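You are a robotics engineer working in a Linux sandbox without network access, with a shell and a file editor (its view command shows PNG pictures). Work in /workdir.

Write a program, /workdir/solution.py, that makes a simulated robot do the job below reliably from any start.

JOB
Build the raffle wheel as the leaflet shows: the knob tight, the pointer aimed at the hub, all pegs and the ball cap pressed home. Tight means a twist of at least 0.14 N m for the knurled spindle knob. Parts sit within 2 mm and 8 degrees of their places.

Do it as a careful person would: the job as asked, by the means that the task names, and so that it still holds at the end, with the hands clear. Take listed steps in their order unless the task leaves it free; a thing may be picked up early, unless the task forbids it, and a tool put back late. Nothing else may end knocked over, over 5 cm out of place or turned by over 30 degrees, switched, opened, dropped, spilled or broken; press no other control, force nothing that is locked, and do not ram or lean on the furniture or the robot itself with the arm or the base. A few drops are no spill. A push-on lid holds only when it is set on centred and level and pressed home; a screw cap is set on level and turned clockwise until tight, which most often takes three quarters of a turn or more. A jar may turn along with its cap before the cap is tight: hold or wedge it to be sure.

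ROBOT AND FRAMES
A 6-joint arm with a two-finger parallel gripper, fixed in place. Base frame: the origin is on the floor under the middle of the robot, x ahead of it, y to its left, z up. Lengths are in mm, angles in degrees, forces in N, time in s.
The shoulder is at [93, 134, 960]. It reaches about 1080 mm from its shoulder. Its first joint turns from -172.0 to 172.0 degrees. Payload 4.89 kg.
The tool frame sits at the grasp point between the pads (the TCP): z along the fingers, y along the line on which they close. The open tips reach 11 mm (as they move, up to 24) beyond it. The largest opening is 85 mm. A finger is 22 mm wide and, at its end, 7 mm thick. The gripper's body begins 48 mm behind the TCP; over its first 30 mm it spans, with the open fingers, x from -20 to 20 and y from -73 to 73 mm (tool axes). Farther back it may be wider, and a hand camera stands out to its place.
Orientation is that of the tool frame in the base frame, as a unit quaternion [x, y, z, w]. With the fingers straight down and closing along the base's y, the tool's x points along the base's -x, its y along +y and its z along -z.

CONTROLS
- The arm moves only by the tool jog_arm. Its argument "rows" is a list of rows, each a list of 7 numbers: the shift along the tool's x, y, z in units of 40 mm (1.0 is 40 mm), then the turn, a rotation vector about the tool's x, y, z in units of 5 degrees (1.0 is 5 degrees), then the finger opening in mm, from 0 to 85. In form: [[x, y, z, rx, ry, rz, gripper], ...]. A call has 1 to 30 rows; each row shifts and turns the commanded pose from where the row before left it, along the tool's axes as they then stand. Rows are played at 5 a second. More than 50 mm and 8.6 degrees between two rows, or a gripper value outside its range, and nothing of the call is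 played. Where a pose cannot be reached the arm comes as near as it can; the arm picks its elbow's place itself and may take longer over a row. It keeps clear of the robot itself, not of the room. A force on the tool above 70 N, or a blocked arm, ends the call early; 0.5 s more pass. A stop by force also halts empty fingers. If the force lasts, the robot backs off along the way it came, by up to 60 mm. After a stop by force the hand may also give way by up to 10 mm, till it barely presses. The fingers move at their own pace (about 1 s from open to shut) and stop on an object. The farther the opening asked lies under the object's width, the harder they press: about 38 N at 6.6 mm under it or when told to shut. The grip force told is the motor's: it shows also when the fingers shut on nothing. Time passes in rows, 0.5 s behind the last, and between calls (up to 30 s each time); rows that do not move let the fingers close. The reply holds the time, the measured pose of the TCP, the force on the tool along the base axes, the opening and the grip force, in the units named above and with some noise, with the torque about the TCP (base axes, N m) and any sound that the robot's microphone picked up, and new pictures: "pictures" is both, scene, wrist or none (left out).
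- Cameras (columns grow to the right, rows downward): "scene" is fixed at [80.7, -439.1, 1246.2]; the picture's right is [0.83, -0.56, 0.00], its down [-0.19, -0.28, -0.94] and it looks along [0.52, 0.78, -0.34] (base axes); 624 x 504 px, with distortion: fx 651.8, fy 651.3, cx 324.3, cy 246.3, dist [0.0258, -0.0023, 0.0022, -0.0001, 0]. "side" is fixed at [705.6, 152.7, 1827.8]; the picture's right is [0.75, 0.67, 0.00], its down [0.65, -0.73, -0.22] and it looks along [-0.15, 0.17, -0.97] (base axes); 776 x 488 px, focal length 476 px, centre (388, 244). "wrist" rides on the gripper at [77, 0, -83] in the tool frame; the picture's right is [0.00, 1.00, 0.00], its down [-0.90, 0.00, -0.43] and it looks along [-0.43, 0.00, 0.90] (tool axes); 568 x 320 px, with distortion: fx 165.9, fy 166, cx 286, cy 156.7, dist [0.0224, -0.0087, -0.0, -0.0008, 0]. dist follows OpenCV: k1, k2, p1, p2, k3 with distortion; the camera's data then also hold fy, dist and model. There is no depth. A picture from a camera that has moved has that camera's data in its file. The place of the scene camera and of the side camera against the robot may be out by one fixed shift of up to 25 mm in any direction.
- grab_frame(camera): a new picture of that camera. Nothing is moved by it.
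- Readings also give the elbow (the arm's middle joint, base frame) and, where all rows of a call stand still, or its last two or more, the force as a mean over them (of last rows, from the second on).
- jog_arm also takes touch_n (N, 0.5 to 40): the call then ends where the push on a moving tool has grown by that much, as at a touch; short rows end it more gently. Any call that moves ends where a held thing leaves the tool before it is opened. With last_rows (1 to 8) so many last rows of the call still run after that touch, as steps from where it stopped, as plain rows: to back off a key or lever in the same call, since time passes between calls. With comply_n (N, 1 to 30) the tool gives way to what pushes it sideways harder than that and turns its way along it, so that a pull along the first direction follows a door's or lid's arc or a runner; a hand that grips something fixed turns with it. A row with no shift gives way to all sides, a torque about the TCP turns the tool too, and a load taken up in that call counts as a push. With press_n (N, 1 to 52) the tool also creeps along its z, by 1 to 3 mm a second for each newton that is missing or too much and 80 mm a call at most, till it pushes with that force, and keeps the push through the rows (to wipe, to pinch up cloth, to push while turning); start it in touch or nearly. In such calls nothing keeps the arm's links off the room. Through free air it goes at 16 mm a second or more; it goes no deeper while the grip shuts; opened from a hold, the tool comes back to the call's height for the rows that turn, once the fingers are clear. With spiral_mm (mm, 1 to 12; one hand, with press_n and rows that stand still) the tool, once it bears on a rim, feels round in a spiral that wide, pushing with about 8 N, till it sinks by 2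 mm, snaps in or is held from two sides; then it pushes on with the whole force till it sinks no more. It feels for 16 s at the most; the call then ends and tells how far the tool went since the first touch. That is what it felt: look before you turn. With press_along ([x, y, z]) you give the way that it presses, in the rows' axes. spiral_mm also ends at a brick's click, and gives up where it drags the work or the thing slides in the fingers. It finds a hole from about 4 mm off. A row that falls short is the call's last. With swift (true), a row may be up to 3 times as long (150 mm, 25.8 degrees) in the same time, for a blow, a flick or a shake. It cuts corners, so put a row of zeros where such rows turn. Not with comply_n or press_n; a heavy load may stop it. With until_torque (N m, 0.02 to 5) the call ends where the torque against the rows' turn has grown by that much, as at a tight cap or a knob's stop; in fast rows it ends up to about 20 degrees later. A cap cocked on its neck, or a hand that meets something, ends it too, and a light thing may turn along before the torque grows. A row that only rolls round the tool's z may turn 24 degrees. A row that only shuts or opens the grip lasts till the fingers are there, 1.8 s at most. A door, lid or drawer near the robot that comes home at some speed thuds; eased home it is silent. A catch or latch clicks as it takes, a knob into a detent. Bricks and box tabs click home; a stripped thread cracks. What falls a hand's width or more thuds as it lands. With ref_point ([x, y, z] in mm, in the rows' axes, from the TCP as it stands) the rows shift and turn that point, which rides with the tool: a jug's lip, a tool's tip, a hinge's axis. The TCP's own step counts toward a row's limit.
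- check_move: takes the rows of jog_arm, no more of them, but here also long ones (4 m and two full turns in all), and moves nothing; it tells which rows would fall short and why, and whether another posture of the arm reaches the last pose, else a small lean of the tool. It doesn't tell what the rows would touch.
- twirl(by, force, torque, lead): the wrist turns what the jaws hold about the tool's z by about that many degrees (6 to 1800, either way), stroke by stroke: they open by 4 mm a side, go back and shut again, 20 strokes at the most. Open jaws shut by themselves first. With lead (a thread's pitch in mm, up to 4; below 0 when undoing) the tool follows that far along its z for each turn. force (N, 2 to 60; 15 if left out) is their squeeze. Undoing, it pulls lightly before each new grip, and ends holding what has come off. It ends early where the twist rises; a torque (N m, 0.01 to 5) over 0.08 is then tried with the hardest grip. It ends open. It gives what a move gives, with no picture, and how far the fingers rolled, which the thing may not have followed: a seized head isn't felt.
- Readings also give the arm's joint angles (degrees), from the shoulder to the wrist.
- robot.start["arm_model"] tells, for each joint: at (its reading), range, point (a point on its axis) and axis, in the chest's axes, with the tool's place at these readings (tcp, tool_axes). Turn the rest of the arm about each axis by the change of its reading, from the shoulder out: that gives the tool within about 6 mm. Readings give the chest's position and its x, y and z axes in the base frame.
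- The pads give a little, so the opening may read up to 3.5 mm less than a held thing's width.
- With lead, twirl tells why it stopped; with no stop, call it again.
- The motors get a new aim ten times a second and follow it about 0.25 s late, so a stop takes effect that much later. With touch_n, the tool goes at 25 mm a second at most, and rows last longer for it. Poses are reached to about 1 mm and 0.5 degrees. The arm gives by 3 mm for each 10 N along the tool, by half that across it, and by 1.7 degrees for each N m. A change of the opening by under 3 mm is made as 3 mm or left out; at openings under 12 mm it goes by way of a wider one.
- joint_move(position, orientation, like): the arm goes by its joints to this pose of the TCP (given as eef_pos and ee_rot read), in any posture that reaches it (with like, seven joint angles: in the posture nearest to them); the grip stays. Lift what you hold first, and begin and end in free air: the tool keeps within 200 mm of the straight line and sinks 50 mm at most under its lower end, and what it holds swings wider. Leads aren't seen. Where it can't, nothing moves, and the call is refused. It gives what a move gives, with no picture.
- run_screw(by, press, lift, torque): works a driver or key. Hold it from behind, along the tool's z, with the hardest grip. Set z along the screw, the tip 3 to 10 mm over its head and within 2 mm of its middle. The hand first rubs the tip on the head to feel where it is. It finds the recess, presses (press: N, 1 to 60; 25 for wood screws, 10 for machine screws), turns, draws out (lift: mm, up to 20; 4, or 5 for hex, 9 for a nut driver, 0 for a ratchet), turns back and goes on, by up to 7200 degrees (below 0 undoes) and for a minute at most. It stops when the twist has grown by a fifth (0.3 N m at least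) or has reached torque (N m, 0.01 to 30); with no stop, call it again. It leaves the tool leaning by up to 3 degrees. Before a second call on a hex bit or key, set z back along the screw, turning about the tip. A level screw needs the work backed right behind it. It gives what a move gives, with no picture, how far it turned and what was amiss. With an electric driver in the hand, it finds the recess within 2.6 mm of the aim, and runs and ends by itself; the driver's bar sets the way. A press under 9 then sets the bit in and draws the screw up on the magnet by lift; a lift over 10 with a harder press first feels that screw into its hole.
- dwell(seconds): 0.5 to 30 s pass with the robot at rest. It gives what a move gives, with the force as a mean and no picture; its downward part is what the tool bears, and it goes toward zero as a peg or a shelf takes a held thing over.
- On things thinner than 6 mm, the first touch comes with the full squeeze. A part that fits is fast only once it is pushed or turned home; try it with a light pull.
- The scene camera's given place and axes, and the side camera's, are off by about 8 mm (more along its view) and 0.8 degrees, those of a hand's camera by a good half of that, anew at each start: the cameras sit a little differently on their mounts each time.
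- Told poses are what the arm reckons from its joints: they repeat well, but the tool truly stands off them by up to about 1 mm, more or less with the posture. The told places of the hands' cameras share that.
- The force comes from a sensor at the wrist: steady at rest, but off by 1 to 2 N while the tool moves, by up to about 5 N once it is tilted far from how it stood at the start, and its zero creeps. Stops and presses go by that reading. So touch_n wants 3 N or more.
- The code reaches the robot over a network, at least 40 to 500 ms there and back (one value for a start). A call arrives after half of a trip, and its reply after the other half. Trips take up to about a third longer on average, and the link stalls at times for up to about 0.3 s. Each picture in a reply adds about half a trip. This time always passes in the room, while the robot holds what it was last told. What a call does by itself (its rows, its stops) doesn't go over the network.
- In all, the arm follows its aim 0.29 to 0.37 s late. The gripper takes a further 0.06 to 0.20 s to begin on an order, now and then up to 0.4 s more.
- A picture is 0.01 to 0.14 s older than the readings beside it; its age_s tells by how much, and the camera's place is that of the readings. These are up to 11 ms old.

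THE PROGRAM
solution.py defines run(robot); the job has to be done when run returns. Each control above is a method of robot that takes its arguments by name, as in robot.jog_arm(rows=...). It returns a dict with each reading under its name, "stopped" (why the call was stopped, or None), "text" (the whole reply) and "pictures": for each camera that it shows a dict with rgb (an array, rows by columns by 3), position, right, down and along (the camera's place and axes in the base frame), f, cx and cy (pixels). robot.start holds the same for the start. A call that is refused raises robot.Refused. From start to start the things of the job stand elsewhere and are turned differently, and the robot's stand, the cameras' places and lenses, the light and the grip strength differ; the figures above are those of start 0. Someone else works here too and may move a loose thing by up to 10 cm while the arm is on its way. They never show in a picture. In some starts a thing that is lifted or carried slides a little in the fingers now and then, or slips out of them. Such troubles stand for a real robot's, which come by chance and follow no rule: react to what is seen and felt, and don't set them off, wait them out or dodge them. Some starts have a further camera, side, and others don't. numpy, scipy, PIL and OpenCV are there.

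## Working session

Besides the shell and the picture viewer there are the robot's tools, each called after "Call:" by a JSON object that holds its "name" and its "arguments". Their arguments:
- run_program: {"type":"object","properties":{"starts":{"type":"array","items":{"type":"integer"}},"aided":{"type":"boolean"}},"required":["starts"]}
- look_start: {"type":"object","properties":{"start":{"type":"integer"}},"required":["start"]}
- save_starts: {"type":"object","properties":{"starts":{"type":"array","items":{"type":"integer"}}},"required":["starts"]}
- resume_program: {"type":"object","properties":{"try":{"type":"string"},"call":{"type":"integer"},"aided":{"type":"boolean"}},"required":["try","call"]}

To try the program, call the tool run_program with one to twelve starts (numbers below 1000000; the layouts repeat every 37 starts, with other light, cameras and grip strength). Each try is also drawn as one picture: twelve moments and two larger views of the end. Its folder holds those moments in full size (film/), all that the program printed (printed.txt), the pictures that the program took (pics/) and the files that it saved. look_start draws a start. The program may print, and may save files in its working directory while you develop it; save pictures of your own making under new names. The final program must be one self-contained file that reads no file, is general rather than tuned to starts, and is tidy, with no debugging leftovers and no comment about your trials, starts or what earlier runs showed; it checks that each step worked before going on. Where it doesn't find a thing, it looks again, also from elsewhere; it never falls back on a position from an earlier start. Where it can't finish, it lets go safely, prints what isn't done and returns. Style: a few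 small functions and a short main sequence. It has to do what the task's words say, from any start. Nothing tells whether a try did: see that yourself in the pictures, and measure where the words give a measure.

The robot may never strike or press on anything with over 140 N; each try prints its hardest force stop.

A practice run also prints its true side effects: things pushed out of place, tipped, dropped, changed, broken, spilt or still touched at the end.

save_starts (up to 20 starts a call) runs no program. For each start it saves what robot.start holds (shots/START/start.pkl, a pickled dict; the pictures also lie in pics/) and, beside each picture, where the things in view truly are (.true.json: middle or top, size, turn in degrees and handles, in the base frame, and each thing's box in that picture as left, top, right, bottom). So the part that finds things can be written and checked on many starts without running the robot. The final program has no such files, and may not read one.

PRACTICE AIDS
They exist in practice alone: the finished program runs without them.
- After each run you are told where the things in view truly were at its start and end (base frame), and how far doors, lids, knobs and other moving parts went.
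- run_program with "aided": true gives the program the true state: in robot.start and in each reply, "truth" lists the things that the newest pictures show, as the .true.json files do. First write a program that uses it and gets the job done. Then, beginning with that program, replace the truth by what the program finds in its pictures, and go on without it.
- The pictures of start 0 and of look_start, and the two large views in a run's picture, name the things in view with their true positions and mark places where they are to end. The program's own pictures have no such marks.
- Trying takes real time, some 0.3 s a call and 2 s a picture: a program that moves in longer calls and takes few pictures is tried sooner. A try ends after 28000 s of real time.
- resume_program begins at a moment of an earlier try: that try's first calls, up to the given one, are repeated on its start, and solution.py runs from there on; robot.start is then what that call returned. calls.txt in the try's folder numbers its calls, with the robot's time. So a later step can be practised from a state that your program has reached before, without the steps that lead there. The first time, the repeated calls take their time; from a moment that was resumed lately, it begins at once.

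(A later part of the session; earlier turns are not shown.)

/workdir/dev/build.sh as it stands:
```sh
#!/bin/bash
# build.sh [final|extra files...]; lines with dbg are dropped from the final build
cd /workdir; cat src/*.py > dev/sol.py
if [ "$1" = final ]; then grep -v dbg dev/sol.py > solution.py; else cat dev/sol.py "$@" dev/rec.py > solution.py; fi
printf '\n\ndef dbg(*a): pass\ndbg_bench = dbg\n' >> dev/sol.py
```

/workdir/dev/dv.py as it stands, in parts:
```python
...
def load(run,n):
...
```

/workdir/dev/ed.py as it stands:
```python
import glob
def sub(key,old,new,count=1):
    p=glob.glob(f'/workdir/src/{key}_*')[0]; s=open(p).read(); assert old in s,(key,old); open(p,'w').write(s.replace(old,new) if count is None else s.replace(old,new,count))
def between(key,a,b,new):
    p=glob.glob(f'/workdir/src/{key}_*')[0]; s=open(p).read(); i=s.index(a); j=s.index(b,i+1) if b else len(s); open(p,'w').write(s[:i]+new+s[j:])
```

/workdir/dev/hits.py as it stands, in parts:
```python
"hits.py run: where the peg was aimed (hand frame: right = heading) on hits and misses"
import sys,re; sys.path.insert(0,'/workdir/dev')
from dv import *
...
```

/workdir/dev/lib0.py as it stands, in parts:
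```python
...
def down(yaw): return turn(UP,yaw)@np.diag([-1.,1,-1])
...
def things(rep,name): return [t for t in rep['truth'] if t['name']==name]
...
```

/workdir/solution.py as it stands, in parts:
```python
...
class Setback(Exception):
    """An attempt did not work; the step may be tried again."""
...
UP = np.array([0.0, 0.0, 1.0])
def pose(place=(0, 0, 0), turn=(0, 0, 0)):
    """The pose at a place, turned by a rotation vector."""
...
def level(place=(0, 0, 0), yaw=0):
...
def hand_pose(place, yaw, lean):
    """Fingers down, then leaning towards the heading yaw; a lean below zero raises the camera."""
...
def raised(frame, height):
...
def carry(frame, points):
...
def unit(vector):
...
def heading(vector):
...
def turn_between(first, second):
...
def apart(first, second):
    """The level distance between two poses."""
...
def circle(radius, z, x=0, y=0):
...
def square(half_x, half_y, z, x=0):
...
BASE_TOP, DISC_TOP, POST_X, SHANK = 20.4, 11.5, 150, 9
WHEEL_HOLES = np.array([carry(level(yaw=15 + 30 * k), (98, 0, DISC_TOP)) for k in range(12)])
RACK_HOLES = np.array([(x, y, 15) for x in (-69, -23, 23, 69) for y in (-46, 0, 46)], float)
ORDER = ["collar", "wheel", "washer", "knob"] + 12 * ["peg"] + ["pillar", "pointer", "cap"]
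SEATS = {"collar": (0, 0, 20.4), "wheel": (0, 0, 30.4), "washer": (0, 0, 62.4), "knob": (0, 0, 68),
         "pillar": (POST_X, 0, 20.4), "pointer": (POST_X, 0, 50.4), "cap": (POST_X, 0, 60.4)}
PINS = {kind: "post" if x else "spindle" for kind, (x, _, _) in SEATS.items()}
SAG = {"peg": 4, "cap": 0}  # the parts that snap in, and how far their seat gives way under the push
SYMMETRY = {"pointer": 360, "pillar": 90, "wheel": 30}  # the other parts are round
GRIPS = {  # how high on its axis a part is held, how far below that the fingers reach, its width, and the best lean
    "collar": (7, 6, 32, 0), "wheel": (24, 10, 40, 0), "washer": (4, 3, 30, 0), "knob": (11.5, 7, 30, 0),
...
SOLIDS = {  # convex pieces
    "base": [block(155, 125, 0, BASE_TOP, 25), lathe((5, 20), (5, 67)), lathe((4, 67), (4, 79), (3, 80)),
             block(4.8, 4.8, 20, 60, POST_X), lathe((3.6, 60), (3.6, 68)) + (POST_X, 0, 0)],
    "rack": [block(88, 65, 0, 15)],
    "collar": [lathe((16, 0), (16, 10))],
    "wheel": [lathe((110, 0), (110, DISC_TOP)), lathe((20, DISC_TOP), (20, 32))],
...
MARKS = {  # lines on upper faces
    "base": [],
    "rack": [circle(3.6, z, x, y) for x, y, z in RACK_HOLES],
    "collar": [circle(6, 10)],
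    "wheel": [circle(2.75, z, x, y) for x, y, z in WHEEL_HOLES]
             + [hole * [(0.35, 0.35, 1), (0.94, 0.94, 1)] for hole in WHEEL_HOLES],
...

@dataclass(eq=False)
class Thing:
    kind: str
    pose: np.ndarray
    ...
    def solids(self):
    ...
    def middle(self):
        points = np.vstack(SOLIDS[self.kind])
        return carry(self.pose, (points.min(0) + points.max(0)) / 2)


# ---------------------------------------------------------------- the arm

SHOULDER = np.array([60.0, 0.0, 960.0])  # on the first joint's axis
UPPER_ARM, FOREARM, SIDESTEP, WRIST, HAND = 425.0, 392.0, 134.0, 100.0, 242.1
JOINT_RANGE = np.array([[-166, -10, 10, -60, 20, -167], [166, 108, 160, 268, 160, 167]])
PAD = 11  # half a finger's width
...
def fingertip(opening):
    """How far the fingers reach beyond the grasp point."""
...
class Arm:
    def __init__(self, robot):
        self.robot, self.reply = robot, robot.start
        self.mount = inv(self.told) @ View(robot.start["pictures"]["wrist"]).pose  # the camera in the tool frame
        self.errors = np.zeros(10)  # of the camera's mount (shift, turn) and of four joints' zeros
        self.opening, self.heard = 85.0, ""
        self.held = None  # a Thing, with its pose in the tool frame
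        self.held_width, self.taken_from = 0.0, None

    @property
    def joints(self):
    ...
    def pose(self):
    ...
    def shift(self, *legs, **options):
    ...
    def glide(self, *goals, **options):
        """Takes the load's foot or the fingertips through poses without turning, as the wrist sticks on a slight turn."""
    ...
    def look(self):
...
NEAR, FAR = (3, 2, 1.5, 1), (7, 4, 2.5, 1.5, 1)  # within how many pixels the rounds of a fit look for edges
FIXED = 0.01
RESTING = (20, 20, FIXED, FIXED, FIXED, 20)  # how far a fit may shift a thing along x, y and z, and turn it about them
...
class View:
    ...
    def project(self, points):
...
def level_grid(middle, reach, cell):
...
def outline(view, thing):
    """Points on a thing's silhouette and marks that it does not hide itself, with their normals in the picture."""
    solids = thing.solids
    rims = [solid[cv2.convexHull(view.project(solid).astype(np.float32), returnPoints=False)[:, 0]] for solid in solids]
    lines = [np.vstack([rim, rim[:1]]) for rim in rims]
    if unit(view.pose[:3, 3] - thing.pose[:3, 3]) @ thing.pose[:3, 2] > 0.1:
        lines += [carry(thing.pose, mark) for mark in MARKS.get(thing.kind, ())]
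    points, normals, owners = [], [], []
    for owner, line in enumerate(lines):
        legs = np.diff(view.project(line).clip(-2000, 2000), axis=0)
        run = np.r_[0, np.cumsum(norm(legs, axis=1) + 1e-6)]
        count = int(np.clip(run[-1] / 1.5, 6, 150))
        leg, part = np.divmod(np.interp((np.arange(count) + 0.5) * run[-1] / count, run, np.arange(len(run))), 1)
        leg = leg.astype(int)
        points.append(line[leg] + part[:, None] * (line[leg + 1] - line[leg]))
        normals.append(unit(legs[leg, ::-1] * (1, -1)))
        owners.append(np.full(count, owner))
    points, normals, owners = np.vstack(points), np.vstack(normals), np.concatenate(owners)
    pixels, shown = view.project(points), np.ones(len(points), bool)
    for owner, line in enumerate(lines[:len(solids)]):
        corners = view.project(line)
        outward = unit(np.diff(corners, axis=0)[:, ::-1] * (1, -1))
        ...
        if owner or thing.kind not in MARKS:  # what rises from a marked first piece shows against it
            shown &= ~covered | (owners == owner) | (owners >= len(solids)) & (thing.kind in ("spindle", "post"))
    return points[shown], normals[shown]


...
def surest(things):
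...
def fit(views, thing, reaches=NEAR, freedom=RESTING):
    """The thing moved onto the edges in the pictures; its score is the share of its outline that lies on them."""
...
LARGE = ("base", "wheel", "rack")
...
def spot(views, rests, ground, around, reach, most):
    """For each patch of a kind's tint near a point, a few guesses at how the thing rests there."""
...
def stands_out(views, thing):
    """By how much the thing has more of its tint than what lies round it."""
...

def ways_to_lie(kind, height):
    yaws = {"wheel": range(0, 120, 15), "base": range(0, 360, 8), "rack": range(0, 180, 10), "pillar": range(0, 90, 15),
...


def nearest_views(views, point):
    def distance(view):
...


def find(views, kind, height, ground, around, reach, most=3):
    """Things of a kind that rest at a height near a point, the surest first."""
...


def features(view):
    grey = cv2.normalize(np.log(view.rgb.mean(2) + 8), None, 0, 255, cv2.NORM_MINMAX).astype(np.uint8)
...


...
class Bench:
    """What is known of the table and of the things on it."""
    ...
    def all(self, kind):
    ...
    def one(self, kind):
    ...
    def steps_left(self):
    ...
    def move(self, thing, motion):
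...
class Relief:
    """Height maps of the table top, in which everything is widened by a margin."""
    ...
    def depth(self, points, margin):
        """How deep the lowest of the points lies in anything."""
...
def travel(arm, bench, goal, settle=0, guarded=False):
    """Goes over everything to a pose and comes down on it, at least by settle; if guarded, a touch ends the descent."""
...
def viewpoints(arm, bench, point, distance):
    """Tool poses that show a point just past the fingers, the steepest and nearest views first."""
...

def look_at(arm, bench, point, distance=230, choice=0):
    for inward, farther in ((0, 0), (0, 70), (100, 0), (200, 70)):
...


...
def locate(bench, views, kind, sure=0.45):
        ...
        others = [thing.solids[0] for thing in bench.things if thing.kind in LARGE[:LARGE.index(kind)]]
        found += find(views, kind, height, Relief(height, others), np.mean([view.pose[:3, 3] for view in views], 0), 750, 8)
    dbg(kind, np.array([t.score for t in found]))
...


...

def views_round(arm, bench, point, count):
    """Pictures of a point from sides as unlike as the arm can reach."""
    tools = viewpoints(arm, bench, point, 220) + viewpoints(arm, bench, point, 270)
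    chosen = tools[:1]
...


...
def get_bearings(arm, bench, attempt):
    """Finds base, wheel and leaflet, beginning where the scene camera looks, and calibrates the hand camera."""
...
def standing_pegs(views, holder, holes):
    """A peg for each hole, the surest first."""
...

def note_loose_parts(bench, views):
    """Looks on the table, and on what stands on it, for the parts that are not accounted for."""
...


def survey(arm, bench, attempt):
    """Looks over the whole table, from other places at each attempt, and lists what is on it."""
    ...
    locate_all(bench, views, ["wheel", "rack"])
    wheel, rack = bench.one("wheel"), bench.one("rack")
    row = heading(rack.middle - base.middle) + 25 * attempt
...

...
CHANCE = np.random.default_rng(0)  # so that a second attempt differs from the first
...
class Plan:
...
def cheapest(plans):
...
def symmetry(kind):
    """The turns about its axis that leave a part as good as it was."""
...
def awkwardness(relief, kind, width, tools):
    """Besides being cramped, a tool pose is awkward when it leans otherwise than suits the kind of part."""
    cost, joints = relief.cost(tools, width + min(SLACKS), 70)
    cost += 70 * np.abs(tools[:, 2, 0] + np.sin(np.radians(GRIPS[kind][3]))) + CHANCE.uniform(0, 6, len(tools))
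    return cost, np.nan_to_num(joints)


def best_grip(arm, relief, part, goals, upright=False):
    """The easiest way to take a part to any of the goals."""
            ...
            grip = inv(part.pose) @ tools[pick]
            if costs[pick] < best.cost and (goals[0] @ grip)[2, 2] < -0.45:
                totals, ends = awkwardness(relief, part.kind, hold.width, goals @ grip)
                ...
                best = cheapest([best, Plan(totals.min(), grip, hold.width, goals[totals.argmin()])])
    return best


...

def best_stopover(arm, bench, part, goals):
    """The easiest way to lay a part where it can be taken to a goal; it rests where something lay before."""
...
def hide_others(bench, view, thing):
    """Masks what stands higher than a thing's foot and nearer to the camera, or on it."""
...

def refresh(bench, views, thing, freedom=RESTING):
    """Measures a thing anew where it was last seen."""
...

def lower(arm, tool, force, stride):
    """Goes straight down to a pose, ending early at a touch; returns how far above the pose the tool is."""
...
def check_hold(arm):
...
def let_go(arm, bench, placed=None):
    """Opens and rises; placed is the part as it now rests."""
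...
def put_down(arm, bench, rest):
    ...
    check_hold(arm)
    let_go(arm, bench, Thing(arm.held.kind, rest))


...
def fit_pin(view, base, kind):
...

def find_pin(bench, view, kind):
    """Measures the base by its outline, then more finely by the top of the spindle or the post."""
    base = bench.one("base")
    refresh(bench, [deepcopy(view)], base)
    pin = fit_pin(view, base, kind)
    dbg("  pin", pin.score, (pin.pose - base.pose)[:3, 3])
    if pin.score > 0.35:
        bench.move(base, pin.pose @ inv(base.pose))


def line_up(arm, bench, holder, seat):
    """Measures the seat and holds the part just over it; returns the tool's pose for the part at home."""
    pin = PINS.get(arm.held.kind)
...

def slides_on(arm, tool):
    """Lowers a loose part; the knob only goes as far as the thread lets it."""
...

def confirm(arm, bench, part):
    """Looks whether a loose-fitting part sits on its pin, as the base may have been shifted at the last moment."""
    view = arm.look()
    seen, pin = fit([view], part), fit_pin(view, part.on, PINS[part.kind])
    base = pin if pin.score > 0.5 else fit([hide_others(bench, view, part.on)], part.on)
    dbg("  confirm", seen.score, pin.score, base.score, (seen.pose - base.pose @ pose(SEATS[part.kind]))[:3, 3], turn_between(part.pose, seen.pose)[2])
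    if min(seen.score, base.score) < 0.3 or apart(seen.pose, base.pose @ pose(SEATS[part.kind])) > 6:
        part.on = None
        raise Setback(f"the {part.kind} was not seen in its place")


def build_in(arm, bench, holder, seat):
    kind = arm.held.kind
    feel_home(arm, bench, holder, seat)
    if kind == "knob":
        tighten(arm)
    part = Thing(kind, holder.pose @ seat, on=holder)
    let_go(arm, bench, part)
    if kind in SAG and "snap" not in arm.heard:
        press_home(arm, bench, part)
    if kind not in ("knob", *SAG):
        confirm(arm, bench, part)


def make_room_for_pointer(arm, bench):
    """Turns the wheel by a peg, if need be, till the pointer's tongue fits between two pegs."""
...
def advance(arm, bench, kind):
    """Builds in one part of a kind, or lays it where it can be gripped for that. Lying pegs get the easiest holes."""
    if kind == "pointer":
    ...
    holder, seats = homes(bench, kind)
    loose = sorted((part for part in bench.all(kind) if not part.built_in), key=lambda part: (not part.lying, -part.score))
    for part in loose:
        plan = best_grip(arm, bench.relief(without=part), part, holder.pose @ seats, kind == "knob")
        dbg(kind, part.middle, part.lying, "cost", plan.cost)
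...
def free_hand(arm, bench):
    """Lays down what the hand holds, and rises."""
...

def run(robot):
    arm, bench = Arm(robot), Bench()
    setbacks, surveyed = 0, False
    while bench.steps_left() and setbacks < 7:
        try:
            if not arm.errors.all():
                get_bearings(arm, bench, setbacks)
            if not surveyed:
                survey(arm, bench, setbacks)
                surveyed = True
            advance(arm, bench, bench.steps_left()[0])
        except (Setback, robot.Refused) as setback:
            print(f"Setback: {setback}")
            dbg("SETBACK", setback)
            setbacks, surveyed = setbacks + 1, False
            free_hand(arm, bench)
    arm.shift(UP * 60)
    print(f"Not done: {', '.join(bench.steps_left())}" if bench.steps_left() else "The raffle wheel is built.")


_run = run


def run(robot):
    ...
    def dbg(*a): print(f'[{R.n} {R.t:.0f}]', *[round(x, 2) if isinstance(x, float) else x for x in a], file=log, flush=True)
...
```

View /tmp/a.png

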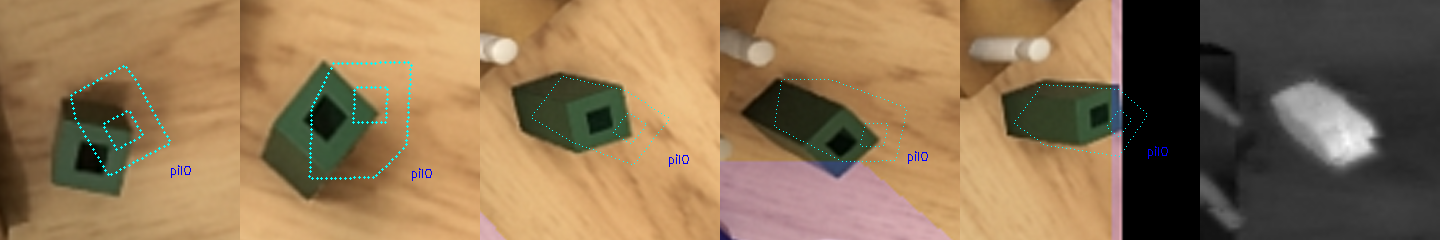

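```bash
cd /workdir && cat > /tmp/e.py <<'EOF'
import sys; sys.path.insert(0,'/workdir/dev')
from ed import *
# ---- kit
sub('b','GRIPS = {','''TILTS = {  # at which a part can come to rest, the usual one first
    "collar": (0, 90), "washer": (0,), "knob": (0, 47, 90, 180), "peg": (90, 0, 180),
    "pillar": (0, 90), "pointer": (0,), "cap": (0, 84),
}
GRIPS = {''')
sub('b','''

@dataclass(eq=False)''','''UNDERSIDES = {"knob": [circle(9, 0), circle(4, 0)], "cap": [circle(3.8, 0)], "pillar": [square(5.5, 5.5, 0)]}


@dataclass(eq=False)''')
sub('b','''        return carry(self.pose, (points.min(0) + points.max(0)) / 2)
''','''        return carry(self.pose, (points.min(0) + points.max(0)) / 2)


def at_rest(kind, place, yaw, tilt):
    """A thing on a level top, with its middle over a place."""
    thing = Thing(kind, level(yaw=yaw) @ pose(turn=(0, -tilt, 0)))
    return Thing(kind, pose(place - np.r_[thing.middle[:2], thing.foot]) @ thing.pose)
''')
# ---- view
between('d','    if unit(view.pose[:3, 3] - thing.pose','        leg, part =','''    facing = unit(view.pose[:3, 3] - thing.pose[:3, 3]) @ thing.pose[:3, 2]
    if abs(facing) > 0.1:
        lines += [carry(thing.pose, mark) for mark in (MARKS if facing > 0 else UNDERSIDES).get(thing.kind, ())]
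    points, normals, owners = [], [], []
    for owner, line in enumerate(lines):
        pixels = view.project(line)
        legs = np.diff(pixels, axis=0)
        run = np.r_[0, np.cumsum(norm(np.diff(pixels.clip(-100, 700), axis=0), axis=1) + 1e-6)]
        count = int(np.clip(run[-1] / 1.5, 6, 400 if thing.kind == "base" else 150))
''')
sub('d','''            shown &= ~covered | (owners == owner) | (owners >= len(solids)) & (thing.kind in ("spindle", "post"))''',
'''            shown &= ~covered | (owners == owner) | in_front''')
sub('d','''    for owner, line in enumerate(lines[:len(solids)]):''','''    in_front = (owners >= len(solids)) & (facing < 0 or thing.kind in PINS.values())
    for owner, line in enumerate(lines[:len(solids)]):''')
# ---- spot
between('e','def ways_to_lie','def nearest_views','''def ways_to_lie(kind, height, tilt=0):
    period, step = {"wheel": (120, 15), "base": (360, 8), "rack": (180, 10)}.get(kind, (SYMMETRY.get(kind, 1), 15))
    return [at_rest(kind, UP * height, yaw, tilt) for yaw in range(0, 360 if tilt % 180 else period, step)]


''')
between('e','def find(views','def features','''def find(views, rests, ground, around, reach, most, spread=0):
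    """Things that lie near a point in one of the given ways; the fits also start that spread off each patch."""
    found, shifts = [], level_grid((0, 0, 0), spread, spread or 1).reshape(-1, 3)
    for guesses in spot(views, rests, ground, around, reach, most):
        near = nearest_views(views, guesses[0].middle)
        starts = [replace(guess, pose=pose(shift) @ guess.pose) for guess in guesses for shift in shifts]
        thing = surest(fit(near, start, (5, *NEAR)) for start in starts)
        if thing.kind in LARGE or stands_out(near, thing) > 0.1:
            found.append(thing)
    return found


''')
# ---- survey
sub('g','''        found += find(views, kind, height, Relief(height, others), np.mean([view.pose[:3, 3] for view in views], 0), 750, 8)''',
'''        below = np.mean([view.pose[:3, 3] for view in views], 0)
        found += find(views, ways_to_lie(kind, height), Relief(height, others), below, 750, 8)''')
between('g','def note_loose_parts','def survey','''def note_pegs(bench, views, pegs_in):
    """Notes the pegs in the rack, those that were pressed into the wheel, and any that merely stands on a hole."""
    in_wheel = standing_pegs(views, bench.one("wheel"), WHEEL_HOLES)
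    perched = [fit(nearest_views(views, peg.middle), Thing("peg", raised(peg.pose, SHANK)), NEAR, (2, 2, 2, FIXED, FIXED, FIXED))
               for peg in in_wheel[pegs_in:]]
    dbg("perched", np.sort([peg.score for peg in perched]))
    bench.things += in_wheel[:pegs_in] + [peg for peg in perched if peg.score > 0.55]
    bench.things += [peg for peg in standing_pegs(views, bench.one("rack"), RACK_HOLES) if peg.score > 0.45]


def examine(arm, bench, thing):
    """What a doubtful find turns out to be from close by; it may be a part that has toppled."""
    views, ground = views_round(arm, bench, thing.middle, 3, 180), bench.relief()
    found = [part for tilt in TILTS[thing.kind]
             for part in find(views, ways_to_lie(thing.kind, thing.foot, tilt), ground, thing.middle, 40, 1, 7)]
    dbg(" examine", thing.kind, thing.score, thing.middle, [(round(part.score, 2), round(part.pose[2, 2], 1)) for part in found])
    return surest(found) or replace(thing, score=0)


def note_loose_parts(arm, bench, views, fallen):
    """Looks on the table, and on what stands on it, for the parts not accounted for; one kind may have fallen."""
    large, ground = [bench.one(kind) for kind in LARGE], bench.relief()
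    tops = [(bench.table, large[0].middle, 750)] + [(thing.solids[0][:, 2].max(), thing.middle, 200) for thing in large]

    def is_new(part):
        is_missed = len(bench.all(part.kind)) < ORDER.count(part.kind)
        return is_missed and all(norm(part.middle - other.middle) > 11 for other in bench.things)

    for kind in ("collar", "pointer", "pillar", "knob", "washer", "cap", "peg"):  # the least mistakable first
        missing = ORDER.count(kind) - len(bench.all(kind))
        tilts = TILTS[kind] if kind == fallen != "peg" else TILTS[kind][:1]
        found = [part for (height, middle, reach), tilt in product(tops, tilts) if missing > 0 for part in
                 find(views, ways_to_lie(kind, height, tilt), ground, middle, reach, 2 if reach < 300 else 4 + 2 * missing)]
        dbg(kind, missing, np.sort([t.score for t in found])[::-1][:missing + 2])
        for part in sorted(found, key=lambda part: -part.score)[:missing + 3]:
            if is_new(part) and (part.score < 0.62 or len(tilts) > 1):
                part = examine(arm, bench, part)
            if is_new(part) and part.score > 0.48:
                bench.things.append(part)


''')
between('g','    wheel, rack = bench.one("wheel"), bench.one("rack")','    dbg_bench','''    rack = bench.one("rack")
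    row = heading(rack.middle - base.middle) + 25 * attempt
    for thing, radius, angles in ((base, 190, (90, 230, 290)), (rack, 150, (-144, -72, 0, 72, 144))):
        views += [look_at(arm, bench, carry(level(thing.middle, row + angle), (radius, 0, 0))) for angle in angles]
    note_pegs(bench, views, pegs_in)
    note_loose_parts(arm, bench, views, due if attempt else None)
''')
sub('g','def views_round(arm, bench, point, count):','def views_round(arm, bench, point, count, distance=220):')
sub('g','viewpoints(arm, bench, point, 220) + viewpoints(arm, bench, point, 270)','viewpoints(arm, bench, point, distance) + viewpoints(arm, bench, point, distance + 50)')
between('f','def look_at',None,'''def look_at(arm, bench, point):
    """A picture of a point, from farther off or less steeply where the arm cannot do better."""
    for inward, distance in ((0, 230), (0, 300), (100, 230), (200, 300)):
        tools = viewpoints(arm, bench, point + inward * unit((SHOULDER - point) * (1, 1, 0)), distance)
        if tools:
            travel(arm, bench, tools[0])
            break
    return arm.look()


''')
# ---- plan
sub('h','''    cost += 70 * np.abs(tools[:, 2, 0] + np.sin(np.radians(GRIPS[kind][3]))) + CHANCE.uniform(0, 6, len(tools))
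''','''    cost += 70 * np.abs(tools[:, 2, 0] + np.sin(np.radians(GRIPS[kind][3]))) + CHANCE.uniform(0, 6, len(tools))
    cost -= 120 * (kind in PINS) * tools[:, 2, 0].clip(max=0)  # a lowered camera sees the pins badly
''')
between('h','            if costs[pick] < best.cost and','    return best\n','''            ends = goals @ grip
            usable = (ends[:, 2, 2] < -0.45) & (np.abs(ends[:, 2, 1]) < 0.1)
            if costs[pick] < best.cost and usable.any():
                totals, end_joints = awkwardness(relief, part.kind, hold.width, ends[usable])
                totals = 1.5 * totals + costs[pick] + 0.1 * np.abs(end_joints - joints[pick]).max(1)
                best = cheapest([best, Plan(totals.min(), grip, hold.width, goals[usable][totals.argmin()])])
''')
between('h','def best_stopover',None,'''def best_delivery(arm, relief, part, goals):
    """The easiest way straight home; only a peg is taken there from lying, and the knob is held for turning."""
    return best_grip(arm, relief, part, goals, part.kind == "knob") if part.kind == "peg" or part.pose[2, 2] > 0.9 else Plan()


def best_stopover(arm, bench, part, goals):
    """The easiest way to lay a part, where something lay before, so that it can be taken on from there.

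    A toppled part is stood up; one that is upside down is first laid on its side.
    """
    relief, best = bench.relief(without=part), Plan()
    upside_down = part.pose[2, 2] < -0.7
    for place, yaw in product([part.middle, *bench.vacated], range(0, 360, 45)):
        rest = at_rest(part.kind, np.r_[place[:2], bench.table], yaw, 90 if upside_down or part.kind == "peg" else 0)
        if relief.depth(np.vstack(rest.solids), 12) < 1:
            onward = 0 if upside_down else best_delivery(arm, relief, rest, goals).cost
            if onward < best.cost:
                plan = best_grip(arm, relief, part, rest.pose @ symmetry(part.kind))
                best = cheapest([best, replace(plan, cost=plan.cost + onward)])
    return best


''')
# ---- handle
between('i','def refresh','def lower','''def measure(bench, views, thing, freedom=RESTING):
    views = [hide_others(bench, view, thing) for view in views]
    return surest(fit(views, thing, reaches, freedom) for reaches in (NEAR, FAR))


def refresh(bench, views, thing, freedom=RESTING):
    """Measures a thing anew where it was last seen."""
    found = measure(bench, views, thing, freedom)
    dbg("  refresh", thing.kind, found.score, found.middle - thing.middle, turn_between(thing.pose, found.pose))
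    if min(found.score, fit(views[-1:], found, ()).score + 0.1) < 0.4:
        raise Setback(f"the {thing.kind} is not where it was")
    bench.move(thing, found.pose @ inv(thing.pose))


''')
sub('i','''    let_go(arm, bench, Thing(arm.held.kind, rest))
''','''    bench.vacated = [place for place in bench.vacated if norm(place - rest[:3, 3]) > 50]
    let_go(arm, bench, Thing(arm.held.kind, rest))
''')
between('i','def find_pin','def line_up','''def find_pin(bench, view, kind):
    """Measures the base by its outline, and more finely by the top of the spindle or the post."""
    base = bench.one("base")
    seen = measure(bench, [deepcopy(view)], base)
    pin = surest(fit_pin(view, start, kind) for start in (base, seen))
    dbg("  pin", pin.score, (pin.pose - base.pose)[:3, 3], "base", seen.score, (seen.pose - base.pose)[:3, 3])
    if seen.score < 0.4 and pin.score < 0.53:
        raise Setback("the base is not where it was")
    bench.move(base, (pin if pin.score > 0.35 else seen).pose @ inv(base.pose))


''')
between('i','def slides_on','def confirm','''def slides_on(arm, tool, kind):
    """Lowers a loose part: the knob as far as its thread, a thin one only till the fingertips are nearly down."""
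    end, enough = {"collar": (2, 3), "washer": (1.5, 3), "knob": (0, 10)}.get(kind, (-2, 2.2))
    for force in (5, 9):
        height = end + lower(arm, raised(tool, end), force + 3 * (kind == "wheel"), 2.5)
        dbg("   slide", force, height, arm.reply["force"])
        if height < enough:
            return True
    return False


def press(arm, tool, limit, deepest):
    """Goes down step by step till the part snaps in or resists; returns how far it sank under load."""
    unloaded, heights, push = arm.reply["force"][2], [], 0
    while push < limit and arm.pose[2, 3] > tool[2, 3] + deepest and "snap" not in arm.heard and len(heights) < 25:
        if not arm.shift(-UP * np.clip((limit + 1 - push) / 4, 1.1, 2.5)):
            break
        push = arm.reply["force"][2] - unloaded
        heights += [arm.pose[2, 3]] * bool(heights or push > 2.5)
        dbg("   press", limit, arm.pose[2, 3] - tool[2, 3], push, arm.heard)
    return np.ptp(heights or [0])


def sinks_in(arm, tool, kind):
    """Tries a peg or the cap with a push that cannot slide it in the fingers; if it enters, it is pushed on."""
    force, doubt, beyond = (22, 4.5, 1) if arm.held else (48, 2.5, 3)
    if press(arm, tool, 8, -1) < 1.5 and arm.pose[2, 3] - tool[2, 3] > SHANK - SAG[kind] - doubt:
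        return False
    press(arm, tool, force, -SAG[kind] - beyond)
    return True


def press_home(arm, bench, part):
    """Presses on a part's top with the shut fingertips."""
    top = carry(part.pose, UP * SOLIDS[part.kind][-1][:, 2].max())
    choices = list(product(range(0, 360, 30), (0, 15)))
    tools = [hand_pose(top, yaw, lean) @ pose(-UP * fingertip(0)) for yaw, lean in choices]
    cost, joints = bench.relief(without=part).cost(tools, 0, 50)
    cost += [9 * lean for _, lean in choices] + 0.2 * np.nan_to_num(np.abs(joints - arm.joints).max(1))
    arm.opening, tool = 0, tools[cost.argmin()]
    travel(arm, bench, raised(tool, 10), settle=6, guarded=True)
    sinks_in(arm, tool, part.kind)
    arm.shift(UP * 40, stride=10)
    if "snap" not in arm.heard:
        raise Setback(f"the {part.kind} did not snap home")


def tighten(arm, home):
    """Screws the knob down till it is tight; should it bind on the way, it is taken off again."""
    for _ in range(6):
        arm.reply = arm.robot.twirl(by=720, force=15, torque=0.2, lead=1.25)
        height = (arm.pose @ arm.held.pose - home)[2, 3]
        dbg("   twirl", arm.reply["stopped"], height)
        if "torque asked" in str(arm.reply["stopped"]):
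            if height < 3.5:
                return
            arm.reply = arm.robot.twirl(by=-1800, force=30, lead=-1.25)
            break
    raise Setback("the knob did not get tight")


def likeliest_offset(expected, misses, scale):
    """Where the seat most likely is, along and across the hand, given the offsets at which the part caught."""
    offsets = level_grid(expected, 3 * scale, 0.2 * scale).reshape(-1, 3)
    odds = np.exp(-norm((offsets - expected) / (1.5, 1.1, 1) / scale, axis=1) ** 2)
    for miss in misses:
        odds *= 1 - 0.9 * np.exp(-norm((offsets - miss) / scale, axis=1) ** 2)
    return offsets[odds.argmax()]


def feel_home(arm, bench, holder, seat):
    """Takes the held part home; where it catches, it is lifted off and tried a little to the side."""
    kind, misses = arm.held.kind, []
    goes_home, scale = (sinks_in, 1) if kind in SAG else (slides_on, 0.7)
    for _ in range(10):
        tool = line_up(arm, bench, holder, seat)
        above, axes = arm.pose[2, 3] - tool[2, 3], level(yaw=heading(tool[:, 1]) - 90)[:3, :3]
        expected = arm.offsets.setdefault((kind, round(tool[2, 0] / 0.4)), np.zeros(3))
        aim = pose(axes @ likeliest_offset(expected, misses, scale)) @ tool
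        for drop in (3, 4.7, 6.5):  # each step corrects the side error that the last one left
            arm.glide(raised(aim, above - drop), stride=2)
        offset = ((arm.pose - tool) @ arm.held.pose)[:3, 3] @ axes * (1, 1, 0)
        dbg("   aimed", ((arm.pose - aim) @ arm.held.pose)[:3, 3])
        arm.heard = ""
        is_home = goes_home(arm, aim, kind)
        dbg("   try", offset[0], offset[1], is_home, ((arm.pose - aim) @ arm.held.pose)[:3, 3], arm.reply["force"])
        check_hold(arm)
        if is_home:
            expected += (offset - expected) / (2 if misses else 4)
            return
        misses.append(offset)
        arm.shift(UP * (tool[2, 3] + above - arm.pose[2, 3]), stride=6)
    raise Setback(f"the {kind} did not go home")


''')
between('i','def confirm','def make_room','''def confirm(arm, bench, part):
    """Looks whether a loose-fitting part sits on its pin, as the base may have been shifted at the last moment."""
    view, base = arm.look(), bench.one("base")
    seen, pin = fit([view], part), fit_pin(view, base, PINS[part.kind])
    under = pin if pin.score > 0.5 else fit([hide_others(bench, view, base)], base)
    dbg("  confirm", seen.score, pin.score, under.score, (seen.pose - under.pose @ pose(SEATS[part.kind]))[:3, 3], turn_between(part.pose, seen.pose)[2])
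    if min(seen.score, under.score) < 0.3 or apart(seen.pose, under.pose @ pose(SEATS[part.kind])) > 6:
        raise Setback(f"the {part.kind} was not seen in its place")


def build_in(arm, bench, holder, seat):
    """Fits the held part; it counts as built in only once that has been felt, heard or seen."""
    feel_home(arm, bench, holder, seat)
    part = Thing(arm.held.kind, holder.pose @ seat)
    if part.kind == "knob":
        tighten(arm, part.pose)
    let_go(arm, bench, part)
    if part.kind in SAG and "snap" not in arm.heard:
        press_home(arm, bench, part)
    if part.kind not in ("knob", *SAG):
        confirm(arm, bench, part)
    part.on = holder


''')
sub('i','''        plan = best_grip(arm, bench.relief(without=part), part, holder.pose @ seats, kind == "knob")''','''        plan = best_delivery(arm, bench.relief(without=part), part, holder.pose @ seats)''')
sub('i','''    loose = sorted((part for part in bench.all(kind) if not part.built_in), key=lambda part: (not part.lying, -part.score))
    for part in loose:''','''    loose = [part for part in bench.all(kind) if not part.built_in]
    for part in sorted(loose, key=lambda part: (part.on is not None, part.foot < bench.table + 10, -part.score)):''')
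sub('i','''Lying pegs get the easiest holes."""''','''Stray pegs come first."""''')
sub('c','''        self.held_width, self.taken_from = 0.0, None
''','''        self.held_width, self.taken_from = 0.0, None
        self.offsets = {}  # for each kind and lean: how far off their aim the parts went home
''')
between('j','def run(robot)',None,'''def run(robot):
    arm, bench = Arm(robot), Bench()
    setbacks, surveyed = [], False
    for _ in range(100):
        steps = bench.steps_left()
        if not steps or setbacks.count(steps) >= 6:
            break
        try:
            if not arm.errors.all():
                get_bearings(arm, bench, len(setbacks))
            if not surveyed:
                survey(arm, bench, len(setbacks))
                surveyed = True
            else:
                advance(arm, bench, steps[0])
        except (Setback, robot.Refused) as setback:
            print(f"Setback: {setback}")
            dbg("SETBACK", setback)
            setbacks, surveyed = setbacks + [steps], False
            free_hand(arm, bench)
    arm.shift(UP * 60)
    print(f"Not done: {', '.join(bench.steps_left())}" if bench.steps_left() else "The raffle wheel is built.")
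''')
EOF
python /tmp/e.py && dev/build.sh && python -c "import ast;ast.parse(open('solution.py').read())"
```

```text
(no output)
```

```bash
cd /workdir; wc -l src/*.py; cat dev/dryjob.py
```

```text
   89 src/a_geo.py
   90 src/b_kit.py
  120 src/c_arm.py
  149 src/d_view.py
  144 src/e_spot.py
  146 src/f_bench.py
  196 src/g_survey.py
  124 src/h_plan.py
  327 src/i_handle.py
   34 src/j_main.py
 1419 total
"plans the whole job on recorded benches, with vision and contact stubbed"
import sys,time; sys.path.insert(0,'/workdir/dev')
from dry import *
def stub():
    def look(arm):
        p=dict(arm.robot.start['pictures']['wrist']); M=arm.pose@inv(Arm(arm.robot).pose)
        for k in ('right','down','along'): p[k]=M[:3,:3]@p[k]
        p['position']=carry(M,p['position']); arm.robot.t+=.4; return View(p,arm)
    Arm.look=look; sol.refresh=lambda *a:None; sol.holding=lambda arm:arm.held is not None; sol.tighten=sol.confirm=lambda *a:None
    sol.fit=lambda views,thing,*a,**k:thing
    sol.press_home=lambda *a:None; sol.sinks_in=sol.slides_on=lambda arm,tool:arm.follow([tool],2.5)
    pu=sol.pick_up
    def pick(arm,bench,part,grip):
        t=part.pose@grip.grip; log.append(f"{part.kind[:3]}{'L' if part.lying else ''}{-np.degrees(np.arcsin(t[2,0])):.0f}"); pu(arm,bench,part,grip)
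    sol.pick_up=pick
    sol.dbg=lambda *a: log.append(f"{'S' if a[0]==' stopover' else ''}({a[-1]:.0f})") if a[0]==' stopover' or a[0] in GRIPS else None
log=[]
def job(n,b):
    r=Dry(n%37); arm=Arm(r); log.clear(); t0=time.time()
    try:
        for _ in range(40):
            if b.steps_left(): advance(arm,b,b.steps_left()[0])
    except Setback as e: log.append(f'SETBACK {e}')
    print(n,f't={r.t:.0f} cpu={time.time()-t0:.0f}',' '.join(log).replace(') ',')'),flush=True)
def bench(run,n,k=''):
    E,z,leaf,T=pickle.load(open(f'/workdir/runs/{run:03d}_start{n}/bench{k}.pkl','rb')); b=Bench(); b.table=z; b.leaflet=leaf
    b.things=[Thing(*t) for t in T]
    for t in b.things: t.on=t.on and b.one(t.on)
    return b
if __name__=='__main__':
    stub()
    if len(sys.argv)==1:
        for n,b in pickle.load(open('/tmp/b.pkl','rb')).items(): job(n,b)
    for a in sys.argv[1:]:
        for d in sorted(glob.glob(f'/workdir/runs/{a}/bench.pkl')):
            run,n=d.split('/')[-2].split('_start'); job(int(n),bench(int(run),int(n)))
```

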